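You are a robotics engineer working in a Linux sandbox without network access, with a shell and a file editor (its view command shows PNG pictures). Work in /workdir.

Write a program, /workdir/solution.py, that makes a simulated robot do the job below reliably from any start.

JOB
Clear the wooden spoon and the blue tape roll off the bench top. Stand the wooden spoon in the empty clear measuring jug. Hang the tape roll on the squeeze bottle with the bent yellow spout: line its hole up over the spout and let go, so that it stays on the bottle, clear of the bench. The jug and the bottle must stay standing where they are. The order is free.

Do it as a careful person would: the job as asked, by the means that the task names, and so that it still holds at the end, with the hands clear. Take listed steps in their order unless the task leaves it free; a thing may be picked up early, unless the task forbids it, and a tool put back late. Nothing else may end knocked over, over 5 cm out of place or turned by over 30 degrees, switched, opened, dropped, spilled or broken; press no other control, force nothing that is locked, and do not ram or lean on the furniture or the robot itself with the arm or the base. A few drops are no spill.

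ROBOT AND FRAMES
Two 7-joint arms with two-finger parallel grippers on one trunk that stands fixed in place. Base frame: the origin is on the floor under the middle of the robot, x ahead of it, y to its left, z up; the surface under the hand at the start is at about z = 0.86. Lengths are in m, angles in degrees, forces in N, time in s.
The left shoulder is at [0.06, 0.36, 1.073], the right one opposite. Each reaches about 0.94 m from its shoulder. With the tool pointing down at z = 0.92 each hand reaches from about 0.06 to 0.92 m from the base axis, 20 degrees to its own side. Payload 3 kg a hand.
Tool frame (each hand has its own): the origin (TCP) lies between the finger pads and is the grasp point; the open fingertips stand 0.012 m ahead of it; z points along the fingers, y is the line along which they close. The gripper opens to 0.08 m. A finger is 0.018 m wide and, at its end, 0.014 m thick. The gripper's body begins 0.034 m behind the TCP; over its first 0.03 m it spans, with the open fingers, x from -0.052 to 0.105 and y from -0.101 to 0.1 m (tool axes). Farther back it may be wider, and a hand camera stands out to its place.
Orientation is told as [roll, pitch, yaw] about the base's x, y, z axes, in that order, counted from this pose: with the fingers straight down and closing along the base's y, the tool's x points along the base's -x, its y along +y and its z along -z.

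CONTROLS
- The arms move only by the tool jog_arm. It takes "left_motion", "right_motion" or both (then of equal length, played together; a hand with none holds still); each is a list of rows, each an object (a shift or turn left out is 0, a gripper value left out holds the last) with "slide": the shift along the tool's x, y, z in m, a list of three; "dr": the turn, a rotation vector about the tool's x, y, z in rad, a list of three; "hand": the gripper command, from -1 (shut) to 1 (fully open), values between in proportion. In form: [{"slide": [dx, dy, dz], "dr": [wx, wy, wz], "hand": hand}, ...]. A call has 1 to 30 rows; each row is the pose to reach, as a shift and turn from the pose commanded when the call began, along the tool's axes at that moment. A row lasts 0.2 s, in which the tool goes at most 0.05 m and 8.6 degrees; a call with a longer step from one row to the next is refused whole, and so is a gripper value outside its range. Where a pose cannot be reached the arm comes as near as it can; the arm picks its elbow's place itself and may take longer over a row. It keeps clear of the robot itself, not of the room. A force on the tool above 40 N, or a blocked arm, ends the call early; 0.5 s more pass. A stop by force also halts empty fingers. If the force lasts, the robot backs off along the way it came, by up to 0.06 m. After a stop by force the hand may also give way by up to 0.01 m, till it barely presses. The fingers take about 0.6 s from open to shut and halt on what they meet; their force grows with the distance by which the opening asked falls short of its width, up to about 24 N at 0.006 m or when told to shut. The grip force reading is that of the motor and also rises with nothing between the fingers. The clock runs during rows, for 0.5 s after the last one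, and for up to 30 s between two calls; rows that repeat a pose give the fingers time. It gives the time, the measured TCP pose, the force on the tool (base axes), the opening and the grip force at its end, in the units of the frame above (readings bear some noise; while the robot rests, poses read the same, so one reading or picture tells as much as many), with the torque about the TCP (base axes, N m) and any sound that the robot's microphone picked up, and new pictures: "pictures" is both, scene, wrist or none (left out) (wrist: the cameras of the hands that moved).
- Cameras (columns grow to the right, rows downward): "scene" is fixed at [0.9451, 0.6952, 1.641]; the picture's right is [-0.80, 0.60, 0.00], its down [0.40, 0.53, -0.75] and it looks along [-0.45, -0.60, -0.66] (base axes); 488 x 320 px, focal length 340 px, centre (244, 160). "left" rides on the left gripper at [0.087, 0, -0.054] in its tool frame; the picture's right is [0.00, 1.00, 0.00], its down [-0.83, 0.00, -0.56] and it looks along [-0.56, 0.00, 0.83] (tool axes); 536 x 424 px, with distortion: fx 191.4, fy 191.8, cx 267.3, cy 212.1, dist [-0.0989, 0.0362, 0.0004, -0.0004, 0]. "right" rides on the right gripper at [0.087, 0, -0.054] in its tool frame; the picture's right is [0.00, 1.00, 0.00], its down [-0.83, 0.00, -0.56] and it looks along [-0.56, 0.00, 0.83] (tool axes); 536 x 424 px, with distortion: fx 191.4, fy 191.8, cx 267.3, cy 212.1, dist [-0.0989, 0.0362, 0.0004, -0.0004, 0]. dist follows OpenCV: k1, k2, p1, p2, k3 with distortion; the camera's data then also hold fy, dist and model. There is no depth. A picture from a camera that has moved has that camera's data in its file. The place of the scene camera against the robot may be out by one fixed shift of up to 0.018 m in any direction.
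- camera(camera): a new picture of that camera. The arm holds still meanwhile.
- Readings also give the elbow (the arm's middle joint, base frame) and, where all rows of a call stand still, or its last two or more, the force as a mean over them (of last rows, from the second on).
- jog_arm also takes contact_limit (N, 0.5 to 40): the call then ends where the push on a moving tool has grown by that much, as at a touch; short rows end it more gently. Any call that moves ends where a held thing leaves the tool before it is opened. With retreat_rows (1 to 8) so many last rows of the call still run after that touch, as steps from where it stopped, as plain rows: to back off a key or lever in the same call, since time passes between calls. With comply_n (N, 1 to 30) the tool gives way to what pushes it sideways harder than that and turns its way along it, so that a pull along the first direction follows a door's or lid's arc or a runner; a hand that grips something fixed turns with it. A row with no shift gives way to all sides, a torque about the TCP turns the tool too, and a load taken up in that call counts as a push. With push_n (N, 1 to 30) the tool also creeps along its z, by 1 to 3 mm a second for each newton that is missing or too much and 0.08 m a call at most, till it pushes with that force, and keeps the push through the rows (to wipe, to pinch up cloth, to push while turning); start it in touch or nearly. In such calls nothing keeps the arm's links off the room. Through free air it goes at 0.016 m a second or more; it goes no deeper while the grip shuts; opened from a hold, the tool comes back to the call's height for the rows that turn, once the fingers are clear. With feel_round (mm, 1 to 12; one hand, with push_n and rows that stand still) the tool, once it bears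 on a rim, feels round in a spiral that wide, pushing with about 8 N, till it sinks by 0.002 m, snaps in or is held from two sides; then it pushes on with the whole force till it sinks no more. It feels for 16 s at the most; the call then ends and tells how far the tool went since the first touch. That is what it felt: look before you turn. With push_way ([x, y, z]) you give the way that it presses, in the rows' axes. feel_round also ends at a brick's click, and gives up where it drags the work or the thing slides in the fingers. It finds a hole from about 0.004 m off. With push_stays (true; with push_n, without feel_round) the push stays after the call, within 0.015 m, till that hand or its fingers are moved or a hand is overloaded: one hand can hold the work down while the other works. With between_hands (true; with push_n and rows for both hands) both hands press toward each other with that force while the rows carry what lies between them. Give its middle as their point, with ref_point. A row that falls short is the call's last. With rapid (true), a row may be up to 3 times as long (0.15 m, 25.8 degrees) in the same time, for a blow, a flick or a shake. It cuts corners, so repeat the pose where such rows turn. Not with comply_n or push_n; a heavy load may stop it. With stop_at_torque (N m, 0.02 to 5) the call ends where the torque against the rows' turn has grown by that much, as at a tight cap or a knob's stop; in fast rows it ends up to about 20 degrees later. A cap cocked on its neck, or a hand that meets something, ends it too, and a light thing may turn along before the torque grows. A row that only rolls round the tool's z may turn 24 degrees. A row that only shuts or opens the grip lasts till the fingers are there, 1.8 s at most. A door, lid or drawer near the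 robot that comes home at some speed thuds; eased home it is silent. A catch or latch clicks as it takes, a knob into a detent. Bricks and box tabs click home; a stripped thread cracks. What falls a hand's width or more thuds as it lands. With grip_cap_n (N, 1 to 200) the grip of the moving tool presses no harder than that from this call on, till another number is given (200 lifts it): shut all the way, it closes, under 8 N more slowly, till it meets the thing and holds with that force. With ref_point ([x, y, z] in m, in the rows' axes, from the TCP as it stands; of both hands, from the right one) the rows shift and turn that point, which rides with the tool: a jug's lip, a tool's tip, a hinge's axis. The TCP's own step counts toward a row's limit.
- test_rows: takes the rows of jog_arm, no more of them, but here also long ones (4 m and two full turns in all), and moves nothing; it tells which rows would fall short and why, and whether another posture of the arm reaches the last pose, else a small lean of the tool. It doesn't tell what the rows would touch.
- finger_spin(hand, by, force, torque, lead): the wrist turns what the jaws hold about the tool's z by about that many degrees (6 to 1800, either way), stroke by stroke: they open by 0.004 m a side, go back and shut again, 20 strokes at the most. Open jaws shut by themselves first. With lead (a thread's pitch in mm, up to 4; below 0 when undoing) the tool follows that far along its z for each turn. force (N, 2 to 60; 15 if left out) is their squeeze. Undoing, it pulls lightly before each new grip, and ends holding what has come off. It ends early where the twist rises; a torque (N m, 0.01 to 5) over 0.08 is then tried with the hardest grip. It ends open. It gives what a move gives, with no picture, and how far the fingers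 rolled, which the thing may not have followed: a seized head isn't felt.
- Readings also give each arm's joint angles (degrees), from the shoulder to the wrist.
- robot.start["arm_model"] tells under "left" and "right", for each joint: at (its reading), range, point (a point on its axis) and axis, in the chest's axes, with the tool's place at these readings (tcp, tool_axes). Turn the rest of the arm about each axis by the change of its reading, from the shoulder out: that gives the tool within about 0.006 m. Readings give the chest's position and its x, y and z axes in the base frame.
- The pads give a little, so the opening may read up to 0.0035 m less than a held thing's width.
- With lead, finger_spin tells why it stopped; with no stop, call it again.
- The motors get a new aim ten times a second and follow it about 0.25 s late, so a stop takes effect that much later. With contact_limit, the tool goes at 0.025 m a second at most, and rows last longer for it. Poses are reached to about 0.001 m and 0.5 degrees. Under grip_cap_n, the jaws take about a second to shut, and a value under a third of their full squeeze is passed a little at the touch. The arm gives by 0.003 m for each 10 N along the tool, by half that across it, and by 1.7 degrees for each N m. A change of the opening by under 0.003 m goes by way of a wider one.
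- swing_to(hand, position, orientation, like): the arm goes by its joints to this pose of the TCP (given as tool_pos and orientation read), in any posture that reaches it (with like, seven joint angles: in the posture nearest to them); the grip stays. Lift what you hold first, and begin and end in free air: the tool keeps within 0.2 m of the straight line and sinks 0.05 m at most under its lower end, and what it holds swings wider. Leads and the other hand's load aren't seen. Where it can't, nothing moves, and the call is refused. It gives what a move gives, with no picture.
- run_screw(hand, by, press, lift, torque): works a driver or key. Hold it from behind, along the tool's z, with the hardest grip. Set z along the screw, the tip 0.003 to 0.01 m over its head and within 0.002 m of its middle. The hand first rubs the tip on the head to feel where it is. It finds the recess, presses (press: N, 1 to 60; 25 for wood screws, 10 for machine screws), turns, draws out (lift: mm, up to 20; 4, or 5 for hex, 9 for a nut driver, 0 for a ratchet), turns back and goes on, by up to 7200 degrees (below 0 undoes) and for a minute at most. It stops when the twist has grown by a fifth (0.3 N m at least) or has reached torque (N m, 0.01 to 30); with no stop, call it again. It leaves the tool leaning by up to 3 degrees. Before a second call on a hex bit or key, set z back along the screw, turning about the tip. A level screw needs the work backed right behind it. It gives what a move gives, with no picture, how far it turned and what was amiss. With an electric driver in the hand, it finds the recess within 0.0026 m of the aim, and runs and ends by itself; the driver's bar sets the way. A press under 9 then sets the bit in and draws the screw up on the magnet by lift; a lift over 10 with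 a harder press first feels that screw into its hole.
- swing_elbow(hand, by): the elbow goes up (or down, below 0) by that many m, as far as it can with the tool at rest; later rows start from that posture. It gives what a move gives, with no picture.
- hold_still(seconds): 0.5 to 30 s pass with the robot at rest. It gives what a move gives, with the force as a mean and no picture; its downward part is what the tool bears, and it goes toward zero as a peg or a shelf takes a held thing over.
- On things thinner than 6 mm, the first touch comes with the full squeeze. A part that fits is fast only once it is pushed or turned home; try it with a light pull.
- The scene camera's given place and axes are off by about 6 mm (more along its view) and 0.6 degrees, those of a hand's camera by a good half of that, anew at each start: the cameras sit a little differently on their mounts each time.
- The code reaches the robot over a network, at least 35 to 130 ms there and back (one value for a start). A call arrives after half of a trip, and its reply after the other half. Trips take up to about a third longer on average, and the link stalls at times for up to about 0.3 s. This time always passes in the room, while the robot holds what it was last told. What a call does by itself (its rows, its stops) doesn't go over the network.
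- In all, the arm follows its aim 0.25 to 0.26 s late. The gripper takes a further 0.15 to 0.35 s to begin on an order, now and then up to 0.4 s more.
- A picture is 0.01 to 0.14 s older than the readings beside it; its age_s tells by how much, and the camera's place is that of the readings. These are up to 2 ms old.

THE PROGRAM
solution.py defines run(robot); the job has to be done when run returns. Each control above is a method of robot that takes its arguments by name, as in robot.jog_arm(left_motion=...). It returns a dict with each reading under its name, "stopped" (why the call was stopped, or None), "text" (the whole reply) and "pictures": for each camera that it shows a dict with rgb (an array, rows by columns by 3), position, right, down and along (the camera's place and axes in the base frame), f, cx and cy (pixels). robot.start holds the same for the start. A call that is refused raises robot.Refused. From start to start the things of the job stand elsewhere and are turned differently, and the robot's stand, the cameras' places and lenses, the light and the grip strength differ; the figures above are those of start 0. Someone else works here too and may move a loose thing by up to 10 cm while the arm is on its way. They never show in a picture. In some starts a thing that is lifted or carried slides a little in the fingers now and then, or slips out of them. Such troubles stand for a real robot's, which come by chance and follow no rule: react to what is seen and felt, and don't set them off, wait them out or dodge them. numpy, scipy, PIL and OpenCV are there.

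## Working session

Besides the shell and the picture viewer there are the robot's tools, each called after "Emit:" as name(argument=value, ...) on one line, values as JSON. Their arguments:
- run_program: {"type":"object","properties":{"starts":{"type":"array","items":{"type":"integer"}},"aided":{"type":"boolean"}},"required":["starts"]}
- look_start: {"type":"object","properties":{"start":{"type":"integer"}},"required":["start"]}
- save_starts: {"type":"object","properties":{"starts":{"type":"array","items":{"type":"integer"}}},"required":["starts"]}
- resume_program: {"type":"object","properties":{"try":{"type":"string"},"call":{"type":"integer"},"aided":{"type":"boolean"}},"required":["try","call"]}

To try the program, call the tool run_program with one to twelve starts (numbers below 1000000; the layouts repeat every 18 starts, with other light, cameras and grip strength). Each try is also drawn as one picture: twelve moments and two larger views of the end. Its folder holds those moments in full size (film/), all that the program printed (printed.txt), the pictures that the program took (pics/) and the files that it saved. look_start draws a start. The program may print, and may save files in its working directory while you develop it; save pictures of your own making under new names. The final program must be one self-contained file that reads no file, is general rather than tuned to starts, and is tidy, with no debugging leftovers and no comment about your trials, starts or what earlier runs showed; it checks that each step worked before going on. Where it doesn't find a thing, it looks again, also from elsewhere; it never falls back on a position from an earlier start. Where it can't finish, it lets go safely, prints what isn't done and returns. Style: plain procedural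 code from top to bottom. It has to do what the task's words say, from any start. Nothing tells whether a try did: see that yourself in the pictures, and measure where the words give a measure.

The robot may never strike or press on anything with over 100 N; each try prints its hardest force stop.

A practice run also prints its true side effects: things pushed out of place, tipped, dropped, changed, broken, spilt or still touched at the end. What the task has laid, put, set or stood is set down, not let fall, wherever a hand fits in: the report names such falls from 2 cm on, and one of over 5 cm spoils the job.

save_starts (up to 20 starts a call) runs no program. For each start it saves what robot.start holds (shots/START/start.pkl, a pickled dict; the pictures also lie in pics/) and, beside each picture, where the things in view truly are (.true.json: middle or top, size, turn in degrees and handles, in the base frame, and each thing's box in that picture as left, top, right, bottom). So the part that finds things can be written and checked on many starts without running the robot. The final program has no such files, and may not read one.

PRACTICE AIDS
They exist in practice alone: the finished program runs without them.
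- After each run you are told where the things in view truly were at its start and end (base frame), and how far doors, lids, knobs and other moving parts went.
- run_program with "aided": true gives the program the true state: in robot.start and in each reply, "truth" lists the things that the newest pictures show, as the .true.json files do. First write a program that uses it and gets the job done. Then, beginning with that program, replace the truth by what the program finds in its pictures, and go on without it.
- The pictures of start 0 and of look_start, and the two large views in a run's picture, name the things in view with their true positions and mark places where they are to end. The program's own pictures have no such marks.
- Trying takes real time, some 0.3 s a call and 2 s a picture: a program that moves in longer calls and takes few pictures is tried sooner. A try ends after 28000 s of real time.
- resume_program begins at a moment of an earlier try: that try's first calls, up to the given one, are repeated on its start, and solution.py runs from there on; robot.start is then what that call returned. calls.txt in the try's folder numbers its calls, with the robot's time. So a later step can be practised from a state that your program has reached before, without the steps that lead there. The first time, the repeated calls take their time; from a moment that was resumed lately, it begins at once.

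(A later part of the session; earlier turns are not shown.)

```bash
cd /workdir; cat src/c_arm.py src/d_move.py
```

```text
# ---------------------------------------------------------------- the arm's model

def arm_model(start, hand):
    """Joint points and axes of one arm in the base frame, at the joint angles 'at'."""
    model = start['arm_model'][hand]
    chest = np.array(start['chest position']), np.array(start['chest axes']).T
    axes = np.array(model['axis']) @ chest[1].T
    tool = Rotation.from_matrix(chest[1] @ np.array(model['tool_axes']).T).as_matrix()
    return {'hand': hand, 'at': np.array(model['at']), 'range': np.array(model['range']).T,
            'points': placed(chest, model['point']), 'axes': axes / np.linalg.norm(axes, axis=1, keepdims=True),
            'tool': (placed(chest, model['tcp']), tool)}


def arm_frames(arm, joints):
    """Joint points, joint axes and tool poses for rows of joint angles."""
    angles = np.radians(joints - arm['at'])
    shift, spin = np.zeros((len(joints), 3)), np.tile(np.eye(3), (len(joints), 1, 1))
    points, axes = [], []
    for point, axis, angle in zip(arm['points'], arm['axes'], angles.T):
        points.append(shift + spin @ point)
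        axes.append(spin @ axis)
        spin = spin @ turn_by(np.outer(angle, axis))
        shift = points[-1] - spin @ point
    return np.stack(points, 1), np.stack(axes, 1), (shift + spin @ arm['tool'][0], spin @ arm['tool'][1])


def solve_arm(arm, seeds, targets, rounds):
    """Joint angles near the seeds that bring the tool to the targets, and by how much they miss."""
    low, high = arm['range'] + [[JOINT_MARGIN], [-JOINT_MARGIN]]
    low[3] = STRAIGHTEST_ELBOW
    joints = np.array(seeds, float)
    for left in range(rounds, -1, -1):
        points, axes, tool = arm_frames(arm, joints)
        error = np.hstack([targets[0] - tool[0], 0.2 * rotation_vector(targets[1] @ tool[1].transpose(0, 2, 1))])
        miss = np.linalg.norm(error, axis=1)
        if not left or miss.max() < 1e-4:
            return joints, miss
        effect = np.concatenate([np.cross(axes, tool[0][:, None] - points), 0.2 * axes], 2)
        wish = (effect @ error[..., None])[..., 0]
        effect[((joints <= low) & (wish < 0)) | ((joints >= high) & (wish > 0))] = 0
        damping = (1e-4 + 0.02 * miss)[:, None, None] * np.eye(6)
        step = (effect @ np.linalg.solve(effect.transpose(0, 2, 1) @ effect + damping, error[..., None]))[..., 0]
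        step = np.degrees(step) / np.maximum(1, np.abs(step).max(1, keepdims=True) / 0.4)
        joints = np.clip(joints + step, low, high)


def first_guesses(arm, places):
    """Three elbow-up postures facing each place, with the wrist rolled differently."""
    toward = places - arm['points'][0]
    joints = np.tile(ELBOW_UP, (3, len(places), 1))
    joints[..., 0] = heading(toward.T) * arm['axes'][0, 2]
    joints[..., 6] = arm['range'][:, 6].mean() + np.array([[-110], [0], [110]])
    return joints.reshape(-1, 7)


# ---------------------------------------------------------------- keeping clear

def balls(points, radius):
    points = np.reshape(points, (-1, 3))
    return np.column_stack([points, np.broadcast_to(radius, len(points))])


def box_balls(low, high, radius):
    sides = [np.linspace(a + radius, b - radius, 1 + int(np.ceil((b - a - 2 * radius) / (1.9 * radius) - 1e-6)))
             for a, b in zip(low, high)]
    return balls(list(itertools.product(*sides)), radius)


def hand_balls():
    """The gripper's body, its camera and the wrist, as balls in the tool frame."""
    return np.vstack([box_balls((-0.022, -0.103, -0.075), (0.022, 0.103, -0.034), 0.0125),
                      box_balls((-0.028, -0.103, -0.125), (0.028, 0.103, -0.069), 0.028),
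                      box_balls((-0.054, -0.021, -0.091), (-0.024, 0.021, -0.044), 0.015),
                      box_balls((0.03, -0.021, -0.091), (0.109, 0.021, -0.047), 0.015),
                      balls([[0, y, -0.13] for y in (-0.065, 0.065)], 0.028),
                      balls([[0, 0, z] for z in (-0.145, -0.2, -0.24)], 0.055)])


def thing_balls(name, pose):
    if name == 'spoon':
        bowl = [[x, y, 0.002] for x in (0.087, 0.107, 0.127) for y in (-0.013, 0.013)] + [[0.14, 0, 0.002]]
        shape = [balls(np.outer(np.linspace(-0.144, 0.066, 15), [1, 0, 0]), 0.006), balls(bowl, 0.009)]
    elif name == 'tape':
        shape = [balls(circle(0.049, 0, 20), 0.011)]
    elif name == 'jug':
        handle = [[-0.086, 0, z] for z in (0.035, 0.055, 0.075, 0.096)] + [[-0.068, 0, 0.096]]
        shape = [balls(circle(0.05, RIM_HEIGHT - 0.007, 24), 0.008), balls([0, 0, 0.055], 0.05),
                 balls(handle, 0.011), balls([0.063, 0, 0.1], 0.011)]
    else:
        spout = np.array([np.interp(np.arange(0, 7.1, 0.5), range(len(SPOUT)), column) for column in SPOUT.T]).T
        shape = [balls([[0, 0, z] for z in (0.03, 0.055, 0.08, 0.106)], 0.037), balls([0, 0, 0.145], 0.0215),
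                 balls(circle(0.0155, 0.159, 10), 0.007), balls(np.insert(spout[:, :2], 1, 0, axis=1), spout[:, 2])]
    shape = np.vstack(shape)
    return balls(placed(pose, shape[:, :3]), shape[:, 3])


def finger_balls(width):
    return np.array([[0, side * (width / 2 + y), z, radius]
                     for side in (-1, 1) for y, z, radius in ((0.007, 0.003, 0.009), (0.015, -0.021, 0.013))])


def load_balls(job, hand):
    """The fingers and what they hold, as balls in the tool frame."""
    fingers, held = finger_balls(opening(job, hand)), job['held']
    return np.vstack([fingers, thing_balls(held['name'], held['pose'])]) if held else fingers


def arm_balls(arm, joints, carried):
    """Centres (a row for each posture) and radii of the balls that cover forearm, hand and load."""
    points, axes, tool = arm_frames(arm, joints)
    forearm = np.sign((arm['points'][3] - arm['points'][4]) @ arm['axes'][4]) * axes[:, 4]
    on_forearm = points[:, None, 4] + FOREARM[:, :1] * forearm[:, None] - FOREARM[:, 1:2] * axes[:, None, 5]
    on_tool = np.vstack([hand_balls(), carried])
    centres = tool[0][:, None] + on_tool[:, :3] @ tool[1].transpose(0, 2, 1)
    return np.concatenate([on_forearm, centres], 1), np.append(FOREARM[:, 2], on_tool[:, 3])


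def signed_distance(solid):
    return CLUTTER_CELL * (ndimage.distance_transform_edt(~solid) - ndimage.distance_transform_edt(solid))


def map_clutter(views, things):
    """Two grids of distances over the bench, from whatever is on it besides the things of the job.

    The first is from the places that look black from every side, and so are solid. The second is
    from the whole space above any covered part of the bench, which may or may not be; a hole in
    the bench, which shows the colour of wood or floor in the shade, counts but has no height.
    """
    sides = [np.arange(*ends, CLUTTER_CELL) for ends in (WORK_AREA[:2], WORK_AREA[2:], (BENCH, BENCH + 0.3))]
    points = np.stack(np.meshgrid(*sides, indexing='ij'), -1)
    seen, hole, solid, covered = 0, 0, True, True
    for view in views:
        pixels = project(view, points)
        shown = sample(view['valid'], pixels) > 0.9
        seen = seen + shown
        solid = solid & ~(shown & (sample(view['black'], pixels) < 0.5))
        hole = hole + (shown[..., :1] & (sample(view['hole'], pixels[:, :, :1]) > 0.5))
        covered = covered & ~(shown[..., :1] & (sample(view['plain'], pixels[:, :, :1]) > 0.5))
    for name, pose in things.items():
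        for x, y, _, radius in np.vstack([balls(pose[0], 0.053), thing_balls(name, pose)]):
            seen *= np.linalg.norm(points[:, :, :1, :2] - [x, y], axis=-1) > radius + 0.015
    heights = sides[2] - BENCH
    covered = ndimage.binary_opening(covered & (seen[..., :1] > 0), np.ones((3, 3, 1)))
    covered = ndimage.binary_closing(covered, np.ones((5, 5, 1)))
    hole = ndimage.binary_dilation(ndimage.binary_opening(hole > 1, np.ones((3, 3, 1))), np.ones((5, 5, 1)))
    tops = np.where(ndimage.binary_opening(covered & ~hole, np.ones((3, 3, 1))), CLUTTER_HEIGHT, CLUTTER_CELL / 2)
    solid &= seen > 2
    solid &= ndimage.binary_propagation(solid & (heights < 0.03), mask=ndimage.binary_dilation(solid, iterations=2))
    solid[0, 0, 0] = True
    return signed_distance(solid), signed_distance(solid | (covered & (heights < tops)))


def clutter_room(job, points):
    cells = np.moveaxis(points - [WORK_AREA[0], WORK_AREA[2], BENCH], -1, 0) / CLUTTER_CELL
    return np.array([ndimage.map_coordinates(grid, cells, order=1, mode='nearest') for grid in job['clutter']])


def gaps(centres, radii, solids):
    """For rows of balls, how far each ball is from the nearest of some others."""
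    return np.array([(cdist(row, solids[:, :3]) - solids[:, 3]).min(1) for row in centres]) - radii


def crowding(job, hand, joints, carried, taken=None, goal=None):
    """For each posture, a cost for coming near anything but the thing taken, and the least gap."""
    other = 'left' if hand == 'right' else 'right'
    centres, radii = arm_balls(job['arms'][other], joint_angles(job, other)[None], np.zeros((0, 4)))
    solids = [balls(centres[0], radii + 0.03)[radii > 0.025]]
    solids += [thing_balls(name, pose) for name, pose in job['things'].items() if name not in (taken, goal)]
    centres, radii = arm_balls(job['arms'][hand], joints, carried)
    gap = gaps(centres, radii, np.vstack(solids))
    # Hand and wrist keep a wider berth, except from the goal, which is watched from close by.
    body_gap = gap[:, :len(radii) - len(carried)] - 0.005
    if goal:
        gap = np.minimum(gap, gaps(centres, radii, thing_balls(goal, job['things'][goal])))
    black, doubtful = clutter_room(job, centres) - radii
    doubtful = np.maximum(doubtful, 0)
    above = centres[..., 2] - BENCH - radii
    # Wrist and forearm, the large balls, feel no touch and so count twice near doubtful places.
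    rooms = [(gap, 0.04, 3), (body_gap, 0.017, 15), (above, 0.015, 3), (black, 0.025, 6), (doubtful, 0.025, 6),
             (doubtful[:, radii > 0.03], 0.035, 4)]
    cost = 0.0
    for room, margin, weight in rooms:
        lack = np.maximum(1 - room / margin, 0)
        cost = cost + weight * (lack.max(1) ** 2 + 5 * (lack ** 2).mean(1))
    return cost, np.minimum(gap.min(1), body_gap.min(1))


def best_path(job, hand, paths, costs, carried, taken=None, goal=None):
    """Of equally long lists of tool poses: the cheapest one's cost, its number and its first posture."""
    arm = job['arms'][hand]
    joints = first_guesses(arm, np.array([path[0][0] for path in paths]))
    numbers = np.tile(np.arange(len(paths)), 3)
    postures = np.zeros((len(numbers), 0, 7))
    for step in range(len(paths[0])):
        joints, miss = solve_arm(arm, joints, stacked([paths[n][step] for n in numbers]), 12 if step else 40)
        postures = np.concatenate([postures, joints[:, None]], 1)[miss < 0.001]
        joints, numbers = joints[miss < 0.001], numbers[miss < 0.001]
        if not len(numbers):
            return np.inf, None, None
    cost, gap = crowding(job, hand, postures.reshape(-1, 7), carried, taken, goal)
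    cost = np.where(gap > 0, cost, np.inf).reshape(len(numbers), -1).max(1) + np.asarray(costs)[numbers]
    slack = np.minimum(postures - arm['range'][0], arm['range'][1] - postures)
    slack[..., 3] = np.minimum(slack[..., 3], postures[..., 3] - STRAIGHTEST_ELBOW + 10)
    slack[..., 5] = np.minimum(slack[..., 5], MOST_FOLDED_WRIST - postures[..., 5])
    cost += 3 * (np.maximum(1 - slack / 30, 0) ** 2).max(1).sum(1)
    cost += (np.abs(postures[..., [2, 4]]).max(1) ** 2).sum(1) / 100 ** 2
    cost += np.abs(postures[:, 0] - joint_angles(job, hand)).max(1) / 400
    best = np.argmin(cost)
    return cost[best], numbers[best], postures[best, 0]


def is_passable(job, hand, path, taken, goal=None):
    """Whether the arm can go along the tool poses from its present posture and meet no other thing."""
    joints = joint_angles(job, hand)[None]
    for pose in path:
        joints, miss = solve_arm(job['arms'][hand], joints, stacked([pose]), 20)
        if miss[0] > 0.002 or crowding(job, hand, joints, np.zeros((0, 4)), taken, goal)[1][0] < -0.003:
            return False
    return True


def carrying_cost(job, hand, joints):
    """For each posture, a cost for holding the load high, out over the bench's edge or over clutter."""
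    held = job['held']
    if not held:
        return np.zeros(len(joints))
    places, spins = arm_frames(job['arms'][hand], joints)[2]
    x, y, z = (places + spins @ held['pose'][0]).T
    nearest = min(pose[0][0] for pose in (held['lay'], *job['things'].values()))
    room = clutter_room(job, np.column_stack([x, y, np.full(len(z), BENCH)]))[1]
    return z - BENCH + 10 * np.maximum(nearest + 0.02 - x, 0) + 10 * np.maximum(0.05 - room, 0)


def best_crossing(job, hand, goal):
    """Postures that lead from the present one to the goal, and how crowded each of them is."""
    arm = job['arms'][hand]
    ends = []
    for joints in (joint_angles(job, hand), goal):
        place, spin = (part[0] for part in arm_frames(arm, joints[None])[2])
        inward = (arm['points'][0] - place) * [1, 1, 0]
        lifts = [(place + up * UP + back * inward, spin) for up in (0.07, 0.15, 0.25) for back in (0, 0.12)]
        raised = solve_arm(arm, np.tile(joints, (len(lifts), 1)), stacked(lifts), 15)[0]
        ends.append([np.linspace(joints, via, 5) for via in [joints, *raised]])
    routes = np.array([np.vstack([out, np.linspace(out[-1], into[-1], 16)[1:-1], into[::-1]])
                       for out in ends[0] for into in ends[1]])
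    cost, gap = crowding(job, hand, routes.reshape(-1, 7), load_balls(job, hand))
    cost = (cost + 100 * (gap < 0.002)).reshape(len(routes), -1)
    toll = 0.05 + cost + carrying_cost(job, hand, routes.reshape(-1, 7)).reshape(len(routes), -1)
    steps = np.abs(np.diff(routes, axis=1)).max(2)
    best = np.argmin((steps * (toll[:, 1:] + toll[:, :-1])).sum(1))
    return routes[best], cost[best]


def viewing_posture(job, hand, posture, name):
    """A posture near the given one from which the camera sees a thing past the fingers' load."""
    arm, view = job['arms'][hand], job['held']['view']
    place, spin = (part[0] for part in arm_frames(arm, posture[None])[2])
    shifts = np.vstack([circle(reach, 0.02, 12) for reach in (0.07, 0.11, 0.15)])
    joints = solve_arm(arm, np.tile(posture, (len(shifts), 1)), stacked([(place + s, spin) for s in shifts]), 20)[0]
    points = thing_balls(name, job['things'][name])[:, :3]
    room = np.minimum(ndimage.distance_transform_edt(np.pad(view['valid'][20:-20, 20:-20], 20)) / 30, 1)
    shown = [sample(room, project(view, placed(inverse(tool), points))).mean()
             for tool in zip(*arm_frames(arm, joints)[2])]
    cost = crowding(job, hand, joints, load_balls(job, hand))[0] + 3 * carrying_cost(job, hand, joints)
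    return joints[np.argmax(shown - 0.1 * cost - 0.5 * np.linalg.norm(shifts, axis=1))]


# ---------------------------------------------------------------- moving and looking

class Setback(Exception):
    """A step did not work; the hand backs out and the job goes on from what is then seen."""


class Impasse(Exception):
    """As things stand there is no way to go on with a thing."""


def tool_pose(job, hand):
    return np.array(job['now'][hand + '_tool_pos']), turn('xyz', job['now'][hand + '_orientation']) @ TOOL_DOWN


def joint_angles(job, hand):
    return np.array(job['now'][hand + '_joint angles'])


def opening(job, hand):
    return job['now'][hand + '_gripper_width']


def jog(job, hand, rows, **options):
    job['now'] = job['robot'].jog_arm(**{hand + '_motion': rows}, **options)


def set_opening(job, hand, width):
    jog(job, hand, [{'hand': width / 0.04 - 1}] * 2)


def as_rows(start, poses):
    steps = [compose(inverse(start), pose) for pose in poses]
    return [{'slide': place.tolist(), 'dr': rotation_vector(spin).tolist()} for place, spin in steps]


def follow(job, hand, poses, pace, slack=0.005, **options):
    """Move the tool through the poses, by at most pace metres a row, easing in and out."""
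    poses = [tool_pose(job, hand), *poses]
    lengths = [max(far, angle / 170, 1e-6) / pace for far, angle in map(apart, poses, poses[1:])]
    marks = np.append(0, np.cumsum(lengths))
    places, spins = stacked(poses)
    spins = Slerp(marks, Rotation.from_matrix(spins))
    cuts = np.linspace(0, marks[-1], int(marks[-1] / 24) + 2)
    for begin, end in zip(cuts, cuts[1:]):
        count = int(end - begin) + 3
        speeds = np.minimum(np.minimum(np.arange(1, count + 1), np.arange(count, 0, -1)), 3)
        at = np.minimum(begin + (end - begin) * np.cumsum(speeds) / speeds.sum(), end)
        way = zip(np.array([np.interp(at, marks, column) for column in places.T]).T, spins(at).as_matrix())
        rows = as_rows(tool_pose(job, hand), way)
        jog(job, hand, rows + rows[-1:], **options)
        check_hold(job)
        if job['now']['stopped']:
            break
    far, angle = apart(tool_pose(job, hand), poses[-1])
    if far > slack + 0.02 * apart(poses[0], poses[-1])[0] or angle > 3:
        raise Setback(f'the {hand} hand ended {far:.3f} m and {angle:.0f} degrees short of its aim')


def check_hold(job):
    held = job['held']
    if held and opening(job, held['hand']) < LEAST_WIDTH[held['name']]:
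        job['held'], job['surveyed'] = None, False
        raise Setback(f"the {held['name']} is not in the fingers")


def travel(job, hand, goal):
    """Take the arm to a posture by the clearest way, and feel along where even that is tight."""
    route, cost = best_crossing(job, hand, goal)
    poses = list(zip(*arm_frames(job['arms'][hand], route)[2]))
    for tight, steps in itertools.groupby(range(1, len(route)), lambda step: cost[step] > TIGHT):
        if tight:
            follow(job, hand, [poses[step] for step in steps], 0.005, contact_limit=6)
        else:
            follow(job, hand, [poses[step] for step in steps], 0.03 if job['held'] else 0.042)


def settle_elbow(job, hand, posture):
    """The arm places its elbow itself; put it where the plan has found room for it."""
    if np.abs(joint_angles(job, hand) - posture).max() > 12:
        job['now'] = job['robot'].swing_to(hand=hand, position=job['now'][hand + '_tool_pos'],
                                           orientation=job['now'][hand + '_orientation'], like=posture.tolist())
        check_hold(job)


def travel_near(job, hand, pose):
    """Take the tool to a pose in free air, or as near to it as the arm reaches."""
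    arm = job['arms'][hand]
    if apart(tool_pose(job, hand), pose)[0] > 0.02:
        travel(job, hand, solve_arm(arm, first_guesses(arm, pose[0][None])[1:2], stacked([pose]), 40)[0][0])


def park(job, hand):
    travel_near(job, hand, (PARKED * [1, HANDS[hand], 1], TOOL_DOWN))


def wrist_view(job, hand, reply):
    """The wrist picture of a reply as a view, with its camera placed in the tool frame."""
    tool = tool_pose(job, hand)
    view = moved_view(make_view(reply['pictures'][hand]), inverse(tool))
    return {**view, 'hand': hand, 'tool': tool, 'opening': opening(job, hand)}


def take_view(job, hand):
    return wrist_view(job, hand, job['robot'].camera(camera=hand))


def corrected(job, view):
    """The view from where its camera truly sits, without the gripper."""
    view = {**view, 'position': view['position'] + job['camera_error'][view['hand']], 'valid': view['valid'].copy()}
    blank(view, gripper_shapes(view['opening']))
    return view


def in_base_frame(view):
    return moved_view(view, view['tool'])


def look(job, hand):
    """A new wrist view in the base frame; a held thing is measured in the fingers and blanked."""
    view = corrected(job, take_view(job, hand))
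    held = job['held']
    if held:
        pose, score = fit_held(view, held['name'], held['pose'])
        if score > SURE[held['name']]:
            held['pose'] = pose
        elif score < SURE[held['name']] / 2:
            job['surveyed'] = False
            raise Setback(f"the {held['name']} does not show in the fingers")
        blank(view, held_shapes(held['name'], held['pose']))
        held['view'] = view
    return in_base_frame(view)
```

```bash
cd /workdir; cat src/e_job.py; cat dev/hook.py; cat dev/mk.sh; cat dev/ed.py
```

```text
# ---------------------------------------------------------------- planning the two moves

def grips(name):
    """Ways to hold a lying thing, as (cost, pose of the thing in the tool frame).

    The hand leans back about its closing axis, which keeps it more upright when the thing is
    tilted forward; its camera is behind (0) or in front (180).
    """
    if name == 'spoon':
        ways = [(near + level + camera / 75, [-back, 0, 0.008 + 0.00011 * abs(lean)], lean, camera)
                for near, back in ((0, 0.055), (1, 0.025), (1, 0.085), (3, 0.12), (3, -0.005), (3, -0.04))
                for level, lean in ((0, 8), (1, -6), (2, 20)) for camera in (0, 180)]
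    else:
        ways = [(cost, [0, side * TAPE_WALL, 0.008], lean, camera) for side in (-1, 1) for cost, lean, camera in
                ((0, 20, 0), (0.5, 8, 0), (0, 20, 180), (0.5, 8, 180), (0.5, 32, 180), (2, 41, 180))]
    return [(cost, inverse((np.array(place), turn('y', -lean) @ turn('z', camera) @ TOOL_DOWN)))
            for cost, place, lean, camera in ways]


def drawn_back(tool, distance):
    return shifted(tool, -distance * tool[1][:, 2])


def picking_paths(name, pose, grip):
    """Tool poses high over, just over and at a lying thing; the roll can be taken anywhere round."""
    yaws = range(0, 360, 15) if name == 'tape' else [0]
    tools = [compose(compose(pose, (np.zeros(3), turn('z', yaw))), inverse(grip)) for yaw in yaws]
    return [[shifted(tool, up * UP) for up in (0.09, 0.03, 0)] for tool in tools]


def placing_paths(job, name, grip):
    """Costs and tool poses of the ways to bring a thing home; the last pose is the hand's way off."""
    if name == 'spoon':
        tips = [[-0.02, 0, z] for z in (0.145, 0.085, 0.03, 0.002)]
        ways = [(1.0 * (np.cos(np.radians(toward)) > 0.8),
                 [compose(job['things']['jug'], spoon_in_jug(toward, 30, tip)) for tip in tips])
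                for toward in range(0, 360, 15)]
    else:
        ways = [(cost + abs(spin) / 40, [compose(job['things']['bottle'], tape_on_bottle(*row, spin)) for row in rows])
                for cost, rows in THREADINGS for spin in (0, -20, 20, -40, 40)]
    paths = [[compose(pose, inverse(grip)) for pose in poses] for _, poses in ways]
    return [cost for cost, _ in ways], [path + [drawn_back(path[-1], 0.06)] for path in paths]


def plan_placing(job, name, hand, grip, tried=()):
    costs, paths = placing_paths(job, name, grip)
    costs = [cost + tried.count(number) ** 2 / 2 for number, cost in enumerate(costs)]
    return best_path(job, hand, paths, costs, finger_balls(OPEN_TO_LEAVE[name]), name, HOMES[name])


def plan_picking(job, name):
    """The least cost of picking and placing, with its hand, style, grip, path number and first posture.

    Where no grip serves for both, the thing is first moved to a place with more room.
    """
    picks = []
    for hand, (style, (cost, grip)) in itertools.product(HANDS, enumerate(grips(name))):
        paths = picking_paths(name, job['things'][name], grip)
        more, number, posture = best_path(job, hand, paths, np.zeros(len(paths)), np.zeros((0, 4)), name)
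        failures = job['failed'].count((name, hand, style))
        picks.append((cost + more + 1.5 * failures ** 2, hand, style, grip, number, posture))
    least, plan = np.inf, None
    for cost, hand, style, grip, number, posture in sorted(picks, key=lambda pick: pick[0]):
        if cost < least:
            cost += min(plan_placing(job, name, hand, grip)[0], REGRIP_COST)
        if cost < least:
            least, plan = cost, (hand, style, grip, number, posture)
    return least, plan


def room_around(job, name, pose):
    """How far each part of a thing would be from anything else, if it lay at a pose."""
    others = np.vstack([thing_balls(other, at) for other, at in job['things'].items() if other != name])
    points = thing_balls(name, pose)[:, :3]
    return np.minimum((cdist(points[:, :2], others[:, :2]) - others[:, 3]).min(1), clutter_room(job, points)[1])


def roomy_places(job, name, lay, yaws):
    """Costs and poses of places for a thing that lay at a pose, the best first."""
    # Between the places where the things stand there is sure to be bench.
    corners = np.array([pose[0][:2] for pose in (lay, *job['things'].values())])
    xs, ys = (np.linspace(low, high, int((high - low) / 0.02) + 2) for low, high in zip(corners.min(0), corners.max(0)))
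    places = []
    for x, y, yaw in itertools.product(xs, ys, yaws):
        pose = np.array([x, y, lay[0][2]]), turn('z', yaw) @ lay[1]
        room = room_around(job, name, pose)
        if room.min() > 0.02:
            cost = 60 * np.mean(np.maximum(1 - room / 0.13, 0) ** 2) + 5 * apart(lay, pose)[0] + abs(yaw) / 100
            places.append((cost, pose))
    return sorted(places, key=lambda place: place[0])


def plan_sliding(job):
    """The least cost of sliding the spoon clear and then taking it, with its hand, path and first posture."""
    lay = job['things']['spoon']
    least_room = min(room_around(job, 'spoon', lay).min(), 0.015) - 0.002
    shifts, costs, paths = [], [], []
    for _, pose in roomy_places(job, 'spoon', lay, [0]):
        shift = pose[0] - lay[0]
        if len(shifts) < 6 and all(np.linalg.norm(shift - other) > 0.05 for other in shifts) and all(
                room_around(job, 'spoon', shifted(lay, part * shift)).min() > least_room for part in np.arange(1, 12) / 12):
            shifts.append(shift)
    for shift in shifts:
        cost = plan_picking({**job, 'things': {**job['things'], 'spoon': shifted(lay, shift)}}, 'spoon')[0]
        for x, yaw in itertools.product((0.105, 0.04, -0.03, -0.1), range(0, 360, 30)):
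            tool = compose(lay, ([x, 0, 0.014], turn('z', yaw) @ TOOL_DOWN))
            paths.append([shifted(tool, step) for step in (0.09 * UP, 0.025 * UP, 0, shift / 3, shift / 1.5, shift)])
            costs.append(cost + 5 * np.linalg.norm(shift) + (x < 0.1))
    least, plan = np.inf, None
    for hand in HANDS if paths else ():
        cost, number, posture = best_path(job, hand, paths, costs, np.zeros((0, 4)), 'spoon')
        if cost < least:
            least, plan = cost, (hand, [compose(inverse(lay), tool) for tool in paths[number]], posture)
    return least + SLIDING_COST * (1 + job['failed'].count('sliding')), plan


# ---------------------------------------------------------------- the steps of the job

def is_home(job, name):
    return name in job['things'] and job['things'][name][0][2] > BENCH + 0.05


def locate(job, views, name, area):
    """Pose and score of a thing within an area; once lifted, it may also be at its goal."""
    things = job['things']
    fits = [{'spoon': find_spoon, 'tape': find_tape, 'bottle': find_bottle, 'jug': find_jug}[name](views, area)]
    if name == 'spoon' and name in job['lifted'] and 'jug' in things:
        fits.append(find_standing_spoon(views, things['jug']))
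    if name == 'bottle' and 'tape' in job['lifted']:
        fits.append(refit(views, name, things[name]))
    if name == 'tape' and name in job['lifted'] and 'bottle' in things:
        fits.append(find_hanging_tape(views, things['bottle']))
    return max(fits, key=lambda fit: fit[1])


def look_out(job, hand, x, sides):
    """Views of the bench from places on the hand's own side; it ends parked."""
    spin, shots = turn('y', 15) @ TOOL_DOWN, []
    for y in sides:
        travel_near(job, hand, ([x, HANDS[hand] * y, LOOKOUT_HEIGHT] - spin @ CAMERA, spin))
        shots.append(take_view(job, hand))
    park(job, hand)
    if hand not in job['camera_error']:
        job['camera_error'][hand] = camera_error([job['first_views'][hand], *shots])
    return [in_base_frame(corrected(job, view)) for view in shots]


def survey(job):
    """Look over the whole bench, and from further places if a thing is not seen."""
    for hand in HANDS:
        park(job, hand)
        set_opening(job, hand, 0.08)
    things, unseen, views = job['things'], ['jug', 'bottle', 'spoon', 'tape'], []
    for x, sides in LOOKOUTS:
        latest = [view for hand in HANDS for view in look_out(job, hand, x, sides)]
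        views += latest
        for name in list(unseen):
            pose, score = locate(job, latest, name, WORK_AREA)
            if score > SURE[name]:
                things[name] = pose
                unseen.remove(name)
            elif name in HOMES:
                things.pop(name, None)
        if not unseen:
            break
    views += [in_base_frame(corrected(job, view)) for view in job['first_views'].values()]
    job['clutter'] = map_clutter(views, things)
    job['surveyed'] = True


def strayed(name, known, pose):
    """How far a thing lies from its known place; a spoon moved along its handle matters less."""
    return np.linalg.norm(placed(inverse(known), pose[0]) * [0.3 if name == 'spoon' else 1, 1, 1])


def moved(job, name):
    """The setback of a thing that has left its place; an empty hand then surveys the bench anew."""
    job['surveyed'] = bool(job['held'])
    return Setback(f'the {name} has been moved')


def look_again(job, hand, name):
    """Find a thing anew from close by; where it has been moved, the plan no longer holds."""
    known = job['things'][name]
    views = [look(job, hand)]
    pose, score = refit(views, name, known)
    if score < CLEAR[name]:
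        found, better = locate(job, views, name, around(known, 0.2))
        if better > 1.3 * score:
            pose, score = found, better
    if score < SURE[name]:
        job['surveyed'] = False
        raise Setback(f'the {name} is not where it was')
    job['things'][name] = pose
    if strayed(name, known, pose) > 0.02 or apart(known, pose)[1] > 12:
        raise moved(job, name)


def check_place(job, hand, name):
    """Make sure that a thing is still in its place, if enough of it shows past the hand."""
    known = job['things'][name]
    view = look(job, hand)
    if sample(view['valid'], project(view, thing_balls(name, known)[:, :3])).mean() > LEAST_SHOWN[name]:
        pose, score = refit([view], name, known)
        if score < 0.7 * SURE[name] or strayed(name, known, pose) > 0.007:
            raise moved(job, name)


def close_on(job, hand, name, tool):
    """Go down round a lying thing and shut the fingers, with their tips just off the bench."""
    follow(job, hand, [tool], 0.003, contact_limit=4)
    if job['now']['stopped'] or tool_pose(job, hand)[0][2] < tool[0][2] - 0.0007:
        follow(job, hand, [shifted(tool_pose(job, hand), 0.001 * UP)], 0.003)
    set_opening(job, hand, 0)
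    if job['now']['stopped'] or not LEAST_WIDTH[name] < opening(job, hand) < 2.6 * LEAST_WIDTH[name]:
        set_opening(job, hand, OPEN_TO_PICK[name])
        raise Setback(f'the fingers did not close on the {name}')


def hover_over(job, hand, name, posture, width):
    take_turn(job, hand)
    set_opening(job, hand, width)
    travel(job, hand, posture)
    settle_elbow(job, hand, posture)
    look_again(job, hand, name)


def close_in(job, hand, name, path):
    """Feel the way down to just over a lying thing, and see that it is still there."""
    if not is_passable(job, hand, path, name):
        raise Setback(f'there is no room to get at the {name} in this way')
    follow(job, hand, [path[1]], 0.005, contact_limit=6)
    check_place(job, hand, name)


def slide_spoon(job, hand, way, posture):
    """Set the shut fingertips on the spoon and draw it along the bench under light pressure."""
    job['trying'] = 'sliding'
    hover_over(job, hand, 'spoon', posture, 0.002)
    path = [compose(job['things']['spoon'], tool) for tool in way]
    close_in(job, hand, 'spoon', path)
    follow(job, hand, [path[2]], 0.003, slack=0.012, contact_limit=2)
    job['surveyed'] = False
    end = shifted(tool_pose(job, hand), path[-1][0] - path[2][0])
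    follow(job, hand, [end], 0.005, slack=0.015, push_n=3, contact_limit=12)
    follow(job, hand, [shifted(end, 0.09 * UP)], 0.015)


def pick_up(job, name, hand, style, grip, number, posture):
    job['trying'] = name, hand, style
    hover_over(job, hand, name, posture, OPEN_TO_PICK[name])
    path = picking_paths(name, job['things'][name], grip)[number]
    close_in(job, hand, name, path)
    close_on(job, hand, name, path[2])
    grip = shifted(grip, compose(inverse(tool_pose(job, hand)), path[2])[0] * [1, 0, 1])
    job['held'] = {'name': name, 'hand': hand, 'pose': grip, 'lay': job['things'].pop(name),
                   'path': path, 'posture': posture, 'way_out': [], 'tried': []}
    job['lifted'].add(name)
    follow(job, hand, [path[0]], 0.015)


def plan_laying(job):
    """Tool poses and first posture for laying the held thing down, begun higher if it hangs lower."""
    held = job['held']
    lowest = thing_balls(held['name'], compose(held['path'][-1], held['pose']))[:, 2].min()
    rises = np.outer([max(BENCH - lowest, 0), 0, 0.002], UP)
    way = [compose(inverse(held['lay']), shifted(tool, rise)) for tool, rise in zip(held['path'], rises)]
    costs, poses = zip((REGRIP_COST, held['lay']), *roomy_places(job, held['name'], held['lay'], (0, -40, 40))[:80])
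    paths = [[compose(pose, tool) for tool in way] for pose in poses]
    _, number, posture = best_path(job, held['hand'], paths, costs, np.zeros((0, 4)))
    return (paths[0], held['posture']) if number is None else (paths[number], posture)


def put_aside(job):
    """Lay the held thing back on the bench, to take it anew or to give up safely."""
    name, hand = job['held']['name'], job['held']['hand']
    path, posture = plan_laying(job)
    travel(job, hand, posture)
    settle_elbow(job, hand, posture)
    follow(job, hand, path[1:], 0.004, slack=0.02, contact_limit=8)
    job.update(held=None, surveyed=False)
    set_opening(job, hand, OPEN_TO_PICK[name])
    follow(job, hand, path[:1], 0.015)


def way_home(job):
    """Path number and first posture for the held thing, as it now lies in the fingers."""
    held = job['held']
    cost, number, posture = plan_placing(job, held['name'], held['hand'], held['pose'], held['tried'])
    if not np.isfinite(cost):
        job['surveyed'] = False
        raise Setback(f"the {held['name']} cannot be brought home in this grip")
    return number, posture


def bring_home(job):
    """Take the held thing home in stages, checking the grip and the goal before each."""
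    held = job['held']
    name, hand = held['name'], held['hand']
    look(job, hand)
    travel(job, hand, viewing_posture(job, hand, way_home(job)[1], HOMES[name]))
    look_again(job, hand, HOMES[name])
    number, posture = way_home(job)
    planned = held['pose']
    held['tried'].append(number)
    travel(job, hand, posture)
    settle_elbow(job, hand, posture)
    for first, last, slack in STAGES[name]:
        check_place(job, hand, HOMES[name])
        path = placing_paths(job, name, held['pose'])[1][number]
        held['way_out'] = path[:first][::-1]
        far, angle = apart(planned, held['pose'])
        if far > 0.015 or angle > 10 or not is_passable(job, hand, path[first:], name, HOMES[name]):
            raise Setback(f'the {name} has shifted in the fingers')
        follow(job, hand, path[first:last], 0.005, slack=slack, contact_limit=5)
    job['things'][name] = compose(tool_pose(job, hand), held['pose'])
    job.update(held=None, trying=None, surveyed=False)
    set_opening(job, hand, OPEN_TO_LEAVE[name])
    follow(job, hand, path[-1:], 0.01)


def take_turn(job, hand):
    """Only one arm works at a time."""
    if job['hand'] != hand:
        park(job, job['hand'])
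    job['hand'] = hand


def back_out(job):
    """After a setback, leave the tight place by the way that the hand came."""
    hand, held = job['hand'], job['held']
    try:
        if held:
            follow(job, hand, held['way_out'] or [tool_pose(job, hand)], 0.008)
            held['way_out'] = []
        elif tool_pose(job, hand)[0][2] < BENCH + 0.25:
            follow(job, hand, [shifted(tool_pose(job, hand), 0.06 * UP)], 0.005, slack=0.03, contact_limit=6)
    except (Setback, job['robot'].Refused) as setback:
        print('While backing out:', setback)


def attempt(job, name):
    """Do what is left to do for one thing; true once the pictures show it at home."""
    if job['held'] and not job['surveyed']:
        put_aside(job)
    if not job['surveyed']:
        survey(job)
    if is_home(job, name):
        return True
    if not job['held']:
        for needed in (name, HOMES[name]):
            if needed not in job['things']:
                raise Impasse(f'the {needed} is nowhere to be seen')
        cost, plan = plan_picking(job, name)
        if name == 'spoon' and cost > 2 * SLIDING_COST:
            less, sliding = plan_sliding(job)
            if less < cost:
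                slide_spoon(job, *sliding)
                return False
        if plan is None:
            raise Impasse(f'no hand can get at the {name}')
        pick_up(job, name, *plan)
    bring_home(job)
    return False


def wind_up(job):
    """Leave nothing in the fingers, see how things stand and take both hands clear."""
    for _ in range(3):
        try:
            if job['held']:
                put_aside(job)
            if not job['surveyed']:
                survey(job)
            for hand in HANDS:
                park(job, hand)
            return
        except (Setback, job['robot'].Refused) as setback:
            print('Setback:', setback)
            back_out(job)


def move_thing(job, name):
    """Bring one thing home, trying again after setbacks."""
    for _ in range(ATTEMPTS):
        try:
            if attempt(job, name):
                break
        except (Setback, job['robot'].Refused) as setback:
            print('Setback:', setback)
            job['failed'].append(job['trying'])
            back_out(job)
        except Impasse as impasse:
            print('Impasse:', impasse)
            break
    wind_up(job)


def run(robot):
    job = {'robot': robot, 'now': robot.start, 'arms': {hand: arm_model(robot.start, hand) for hand in HANDS},
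           'camera_error': {}, 'things': {}, 'clutter': np.ones((2, 1, 1, 1)), 'surveyed': False, 'lifted': set(),
           'hand': 'left', 'held': None, 'trying': None, 'failed': []}
    job['first_views'] = {hand: wrist_view(job, hand, robot.start) for hand in HANDS}
    # The second round is for a thing that the other one was in the way of, or that has come off again.
    for name in 2 * list(HOMES):
        move_thing(job, name)
        if job['held']:
            print(f"The {job['held']['name']} could not be laid down.")
            break
    for name, home in HOMES.items():
        if job['surveyed'] and is_home(job, name):
            print(f'Done: the {name} is at the {home}.')
        else:
            print(f'Not done: the {name} is not seen at the {home}.')


# ======== development wrapper
import pickle as _pk, time as _tm
_run=run; _ALL=[]; _LOG=[]; _SH=[]; _J={}
def _log(*a): _LOG.append(' '.join(str(x) for x in a))
class _Spy:
    def __init__(s,r): s.r=r; s.start=r.start; s.Refused=r.Refused; s.last=r.start; s.truth={}; s.n=0
    def jog_arm(s,**k):
        s.n+=1; s.last=s.r.jog_arm(**k)
        if s.last['stopped']: _log('STOP',s.n,s.last['t'],s.last['stopped'])
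        h=[x for x in k if x.endswith('_motion')][0][:-7]; r=s.last
        _ALL.append('%d t%.1f %s %d %s %s F%s w%s g%s %s'%(s.n,r['t'],h[0],len(k[h+'_motion']),r[h+'_tool_pos'],r[h+'_orientation'],r[h+'_wrist_force'],r[h+'_gripper_width'],r[h+'_grasp_force'],r['text'].count('sound') and [l for l in r['text'].splitlines() if 'sound' in l]))
        return s.last
    def __getattr__(s,n):
        def f(**k):
            s.n+=1; r=getattr(s.r,n)(**k)
            if n=='swing_to': _log('  swing',s.n,'%.1fs'%(r['t']-s.last['t']),np.round(np.array(r[k['hand']+'_joint angles'])-k['like']),np.round(1000*(np.array(r[k['hand']+'_tool_pos'])-k['position']),1)); s.last=r
            if n=='camera':
                d={a:b for a,b in s.last.items() if a!='pictures'}; d['pictures']=r['pictures']; d['truth']=r.get('truth'); d['n']=s.n
                j=_J['job']; d['held']=j['held'] and {a:b for a,b in j['held'].items() if a!='view'}; d['things']=dict(j['things']); d['cam']=dict(j['camera_error']); _SH.append(d)
                s.truth={t['name']:t for t in r.get('truth') or []}
            return r
        return f
_N={'spoon':'wooden spoon','tape':'masking tape roll','bottle':'wash bottle','jug':'cloudy measuring jug'}
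def _err(job,name,pose):
    t=job['robot'].truth.get(_N[name])
    if not t or pose is None: return ''
    c={'spoon':[0,0,.002],'tape':[0,0,0],'bottle':[.015,0,.1045],'jug':[-.0135,0,.0545]}[name]
    return 'err %s'%np.round(1000*(placed(pose,c)-t['centre'])).astype(int)
def _wrap(name,after):
    f=globals()[name]
    def g(*a,**k):
        r=f(*a,**k); after(r,*a,**k); return r
    globals()[name]=g
_r=lambda x,n=3:np.round(x,n)
_pt=globals()['tool_pose']
def tool_pose(job,hand): _J['job']=job; return _pt(job,hand)
_wrap('plan_picking',lambda r,job,name:_log('plan',name,'cost %.1f'%r[0],r[1] and (r[1][0],'style',r[1][1],'path',int(r[1][3]),_r(r[1][4],0).tolist()),'t',job['now']['t']))
_wrap('plan_sliding',lambda r,job:_log('slide cost %.1f'%r[0],r[1] and (r[1][0],_r(r[1][1][2][0]).tolist(),_r(r[1][1][-1][0]).tolist())))
_wrap('locate',lambda r,job,v,name,area:_log('  locate',name,_r(r[0][0]),*_J.get('sc')))
for _f in ('find_spoon','find_tape','find_bottle','find_jug'): _wrap(_f,lambda r,*a:_J.__setitem__('sc',[round(r[1],2)]))
for _f in ('find_standing_spoon','find_hanging_tape'): _wrap(_f,lambda r,*a:_J['sc'].append(round(r[1],2)))
_wrap('fit_held',lambda r,v,name,last:_log('  held',name,'s%.2f'%r[1],_r(1000*r[0][0],1),'turn',_r(np.degrees(rotation_vector(r[0][1]@last[1].T)),1),'w',v['opening'],_err(_J['job'],name,compose(_pt(_J['job'],_J['job']['hand']),r[0]))))
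_wrap('refit',lambda r,v,name,g:len(v)==1 and _log('  refit',_J['job']['robot'].n,name,'s%.2f'%r[1],_r(1000*(r[0][0]-g[0])[:2],1),round(heading((g[1].T@r[0][1])[:,0]),1),_err(_J['job'],name,r[0])))
_wrap('way_home',lambda r,job:_log('place',r[0],_r(r[1],0)))
_SHORT=[]
def print(*a): _log('>>',*a); _SHORT.append(' '.join(map(str,a))+' @%d'%_J['job']['robot'].n)
def run(robot):
    import builtins
    spy=_Spy(robot)
    if robot.start['t']>0:
        spy.start=dict(robot.start)
        for h in HANDS:
            job={'robot':robot,'now':spy.start}; set_opening(job,h,.08)
            if _pt(job,h)[0][2]<1.1: follow({**job,'held':None},h,[shifted(_pt(job,h),.2*UP)],.02); set_opening(job,h,.08)
            spy.start={**spy.start,**job['now']}
        job={'robot':robot,'now':spy.start,'held':None}
        for h in HANDS: follow(job,h,[(np.array([.55,.225*HANDS[h],1.25]),TOOL_DOWN)],.04,slack=.05)
        spy.start={**spy.start,**job['now'],'pictures':{h:robot.camera(camera=h)['pictures'][h] for h in HANDS}}
    try: _run(spy)
    finally:
        _pk.dump({'start':dict(robot.start),'shots':_SH},open('shots.pkl','wb')); open('all.txt','w').write('\n'.join(_ALL)+'\n'); open('log.txt','w').write('\n'.join(_LOG)+'\n')
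        builtins.print('\n'.join(_SHORT))
#!/bin/bash
cd /workdir
cat src/[a-z]_*.py > solution.py
[ "$1" = final ] || cat dev/hook.py >> solution.py
python3 -c "import ast;ast.parse(open('solution.py').read())" && wc -l solution.py
def sub(f,*pairs):
    s=open(f).read()
    for a,b in pairs:
        assert a in s,(f,a)
        s=s.replace(a,b)
    open(f,'w').write(s)
def swap(f,start,end,text):
    s=open(f).read(); a=s.index(start); b=s.index(end,a) if end else len(s)
    open(f,'w').write(s[:a]+text+s[b:])
```

```bash
cd /workdir; cat dev/t42.py; echo ------; cat dev/t43.py; echo -----; cat dev/t7.py; echo ----; cat dev/lib.py; ls runs 2>/dev/null | tail -20; ls
```

```text
import sys; sys.argv=['x','039_start2102','86','spoon']
exec(open('dev/t17.py').read().replace("__name__=='__main__'","0"))
def show(job):
    t0=time.time(); c,p=plan_picking(job,'spoon'); s,q=plan_sliding(job); lay=job['things']['spoon']
    print('at',lay[0][:2],'pick %.1f slide %.1f'%(c,s),q and (q[0],q[1][2][0],round(heading(q[1][2][1][:,0])),lay[1]@(q[1][-1][0]-q[1][2][0])),'%.1fs'%(time.time()-t0))
    if q and s<c:
        job['things']['spoon']=shifted(lay,lay[1]@(q[1][-1][0]-q[1][2][0])); print('   then %.1f'%plan_picking(job,'spoon')[0])
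show(job)
for i in (1,5): show(layout_job(i))
------
from lib import *
def one(i):
    job=layout_job(i); base=dict(job['things']); rng=np.random.default_rng(i); out=[]
    for kind,cnt in(('moved',16),('drop',16)):
      k=0
      while k<cnt:
        a=rng.uniform(0,2*np.pi); r=rng.uniform(.04,.1); d=np.array([np.cos(a),np.sin(a),0])
        if kind=='moved': p=(base['spoon'][0]+r*d,turn('z',rng.uniform(-10,10))@base['spoon'][1])
        else:
            c=base['spoon'][0]+rng.uniform(0,1)*(base['jug'][0]-base['spoon'][0])*[1,1,0]+rng.uniform(0,.15)*d; p=(c,turn('z',rng.uniform(0,360)))
        B=thing_balls('spoon',p); O=np.vstack([thing_balls(m,q) for m,q in base.items() if m!='spoon'])
        low=B.copy(); low[:,2]=BENCH+.01
        if (cdist(B[:,:2],O[:,:2])-O[:,3]-B[:,3:]).min()<0.0 or (clutter_room(job,low[:,:3])[1]-B[:,3]).min()<0.0 or p[0][0]<0.48: continue
        k+=1; job['things']={**base,'spoon':p}
        c,plan=plan_picking(job,'spoon'); s,q=plan_sliding(job) if c>10 else (np.inf,None)
        out.append((i,kind,c,s,p[0][:2].round(3),round(heading(p[1][:,0])),q and (q[1][2][0][0],(p[1]@(q[1][-1][0]-q[1][2][0]))[:2].round(2))))
    return out
import multiprocessing as mp
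R=sum(mp.Pool(2).map(one,range(18),1),[]); pickle.dump(R,open('/tmp/t43.pkl','wb'))
for m in('moved','drop'):
    A=np.array([r[2:4] for r in R if r[1]==m]); print(m,len(A),'pick>10,16,24,inf',[(A[:,0]>t).sum() for t in (10,16,24,1e9)],'best',[(A.min(1)>t).sum() for t in (10,16,24,1e9)])
for r in R:
    if r[2]>15: print(r[0],r[1],'%.1f %.1f'%r[2:4],*r[4:])
-----
from lib import *
def one(i):
    job=layout_job(i)
    for n in('spoon','tape'):
        t0=time.time()
        try:
            hand,style,grip,num,q=plan_picking(job,n)[1]
        except (Impasse,KeyError) as e: print(i,e,flush=True); continue
        t=time.time()-t0
        paths=picking_paths(n,job['things'][n],grip); c1=best_path(job,hand,paths,np.zeros(len(paths)),np.zeros((0,4)),n)[0]
        c2,k,q2=plan_placing(job,n,hand,grip)
        print(i,n,hand,style,'pick %.1f'%c1,num,q.round(),'place %.1f'%c2,k,q2.round(),'%.1fs'%t,flush=True)
import multiprocessing as mp
mp.Pool(2).map(one,range(18),1)
----
import glob,pickle,sys,time
sys.path.insert(0,'/workdir/dev')
exec(''.join(open(f).read() for f in sorted(glob.glob('/workdir/src/[a-z]_*.py'))))
from geo import save,hcat,vcat
from tr import truth as truth0
np.set_printoptions(precision=3,suppress=True,linewidth=170)
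def tpose(r,h): return np.array(r[h+'_tool_pos']),turn('xyz',r[h+'_orientation'])@TOOL_DOWN
def tview(r,h,e=np.zeros(3)):
    v=make_view(r['pictures'][h]); v['rgb']=r['pictures'][h]['rgb']
    if h!='scene':
        T=tpose(r,h); v=moved_view(v,inverse(T)); v['position']=v['position']+e; blank(v,gripper_shapes(r[h+'_gripper_width'])); v=moved_view(v,T)
    return v
def true_poses(ts):
    T={t['name']:t for t in ts}; o={}
    if 'wooden spoon' in T: t=T['wooden spoon']; o['spoon']=standing(*t['centre'][:2],t['yaw'],BENCH+.006)
    if 'masking tape roll' in T: t=T['masking tape roll']; o['tape']=standing(*t['centre'][:2],0,BENCH+.0095)
    if 'wash bottle' in T: t=T['wash bottle']; p=standing(*t['centre'][:2],t['yaw']+180); o['bottle']=shifted(p,-.015*p[1][:,0])
    if 'cloudy measuring jug' in T: t=T['cloudy measuring jug']; p=standing(*t['centre'][:2],t['yaw']); o['jug']=shifted(p,.0135*p[1][:,0])
    return o
def err(p,t): return '%5.1f %5.1f %6.1f'%(*(1000*(p[0]-t[0])[:2]),heading((t[1].T@p[1])[:,0]))
def draw(v,parts,pose,im=None,col=(255,0,0)):
    im=np.ascontiguousarray(v['rgb']).copy() if im is None else im
    for n,P,s,k in parts:
        h=cv2.convexHull(project(v,placed(pose,P)).astype(np.float32)); cv2.polylines(im,[np.round(h*16).astype(np.int32)],True,col,1,cv2.LINE_AA,4)
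    return im
def layout_job(i):
    s=pickle.load(open(f'shots/{i}/start.pkl','rb')); ts=list(truth0(i).values())
    f=glob.glob(f'runs/011_start{i+18}/survey.pkl')
    if f:
        D=pickle.load(open(f[0],'rb')); V=[tview(d,list(d['pictures'])[0]) for d in D[1:]]; ts=sum([d['truth'] for d in D],[])
    else: V=[tview(s,h) for h in('left','right','scene')]
    job={'now':dict(s),'arms':{h:arm_model(s,h) for h in HANDS},'things':true_poses(ts),'held':None,'failed':[]}
    job['clutter']=map_clutter(V+[tview(s,h) for h in HANDS],job['things'])
    for h in HANDS:
        arm=job['arms'][h]; p=(PARKED*[1,HANDS[h],1],TOOL_DOWN)
        q,m=solve_arm(arm,first_guesses(arm,p[0][None])[1:2],stacked([p]),40); job['now'][h+'_joint angles']=q[0]
    return job
def shots(run): return pickle.load(open(f'runs/{run}/shots.pkl','rb'))['shots']
def shot(run,n): return [d for d in shots(run) if d['n']>=n][0]
def local_view(d):
    h=list(d['pictures'])[0]; v=tview(d,h,d['cam'].get(h,np.zeros(3))); return moved_view(v,inverse(tpose(d,h))),tpose(d,h)
def zoom(v,name,items,box,k=4):
    """items: (parts,pose,colour)"""
    src=v['rgb'] if name=='rgb' else np.repeat((255*v[name]).astype(np.uint8)[...,None],3,-1)
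    src=(src*(0.6+0.4*v['valid'][...,None])).astype(np.uint8)
    im=cv2.resize(np.ascontiguousarray(src[box[2]:box[3],box[0]:box[1]]),None,fx=k,fy=k,interpolation=cv2.INTER_CUBIC)
    for parts,pose,col in items:
        for n,P,s,_ in parts:
            h=cv2.convexHull(((project(v,placed(pose,P))-[box[0],box[2]]+.5)*k-.5).astype(np.float32)); cv2.polylines(im,[np.round(h*16).astype(np.int32)],True,col,1,cv2.LINE_AA,4)
    return im
NAMES={'spoon':'wooden spoon','tape':'masking tape roll','bottle':'wash bottle','jug':'cloudy measuring jug'}
def true_of(d,name): return {t['name']:t for t in d['truth'] or []}.get(NAMES[name])
024_start1016
024_start1017
024_start1018
024_start1019
024_start1020
025_start1013
025_start1017
025_start1019
033_start1013
035_start1013
036_start1019
037_start1019
038_start1019
039_start1013
039_start1017
039_start1019
039_start2054
039_start2102
039_start2136
040_start2102
dev
final_v1.py
pics
runs
shots
solution.py
src
src_bak_a
src_bak_b
src_bak_c
src_bak_d
start0
```

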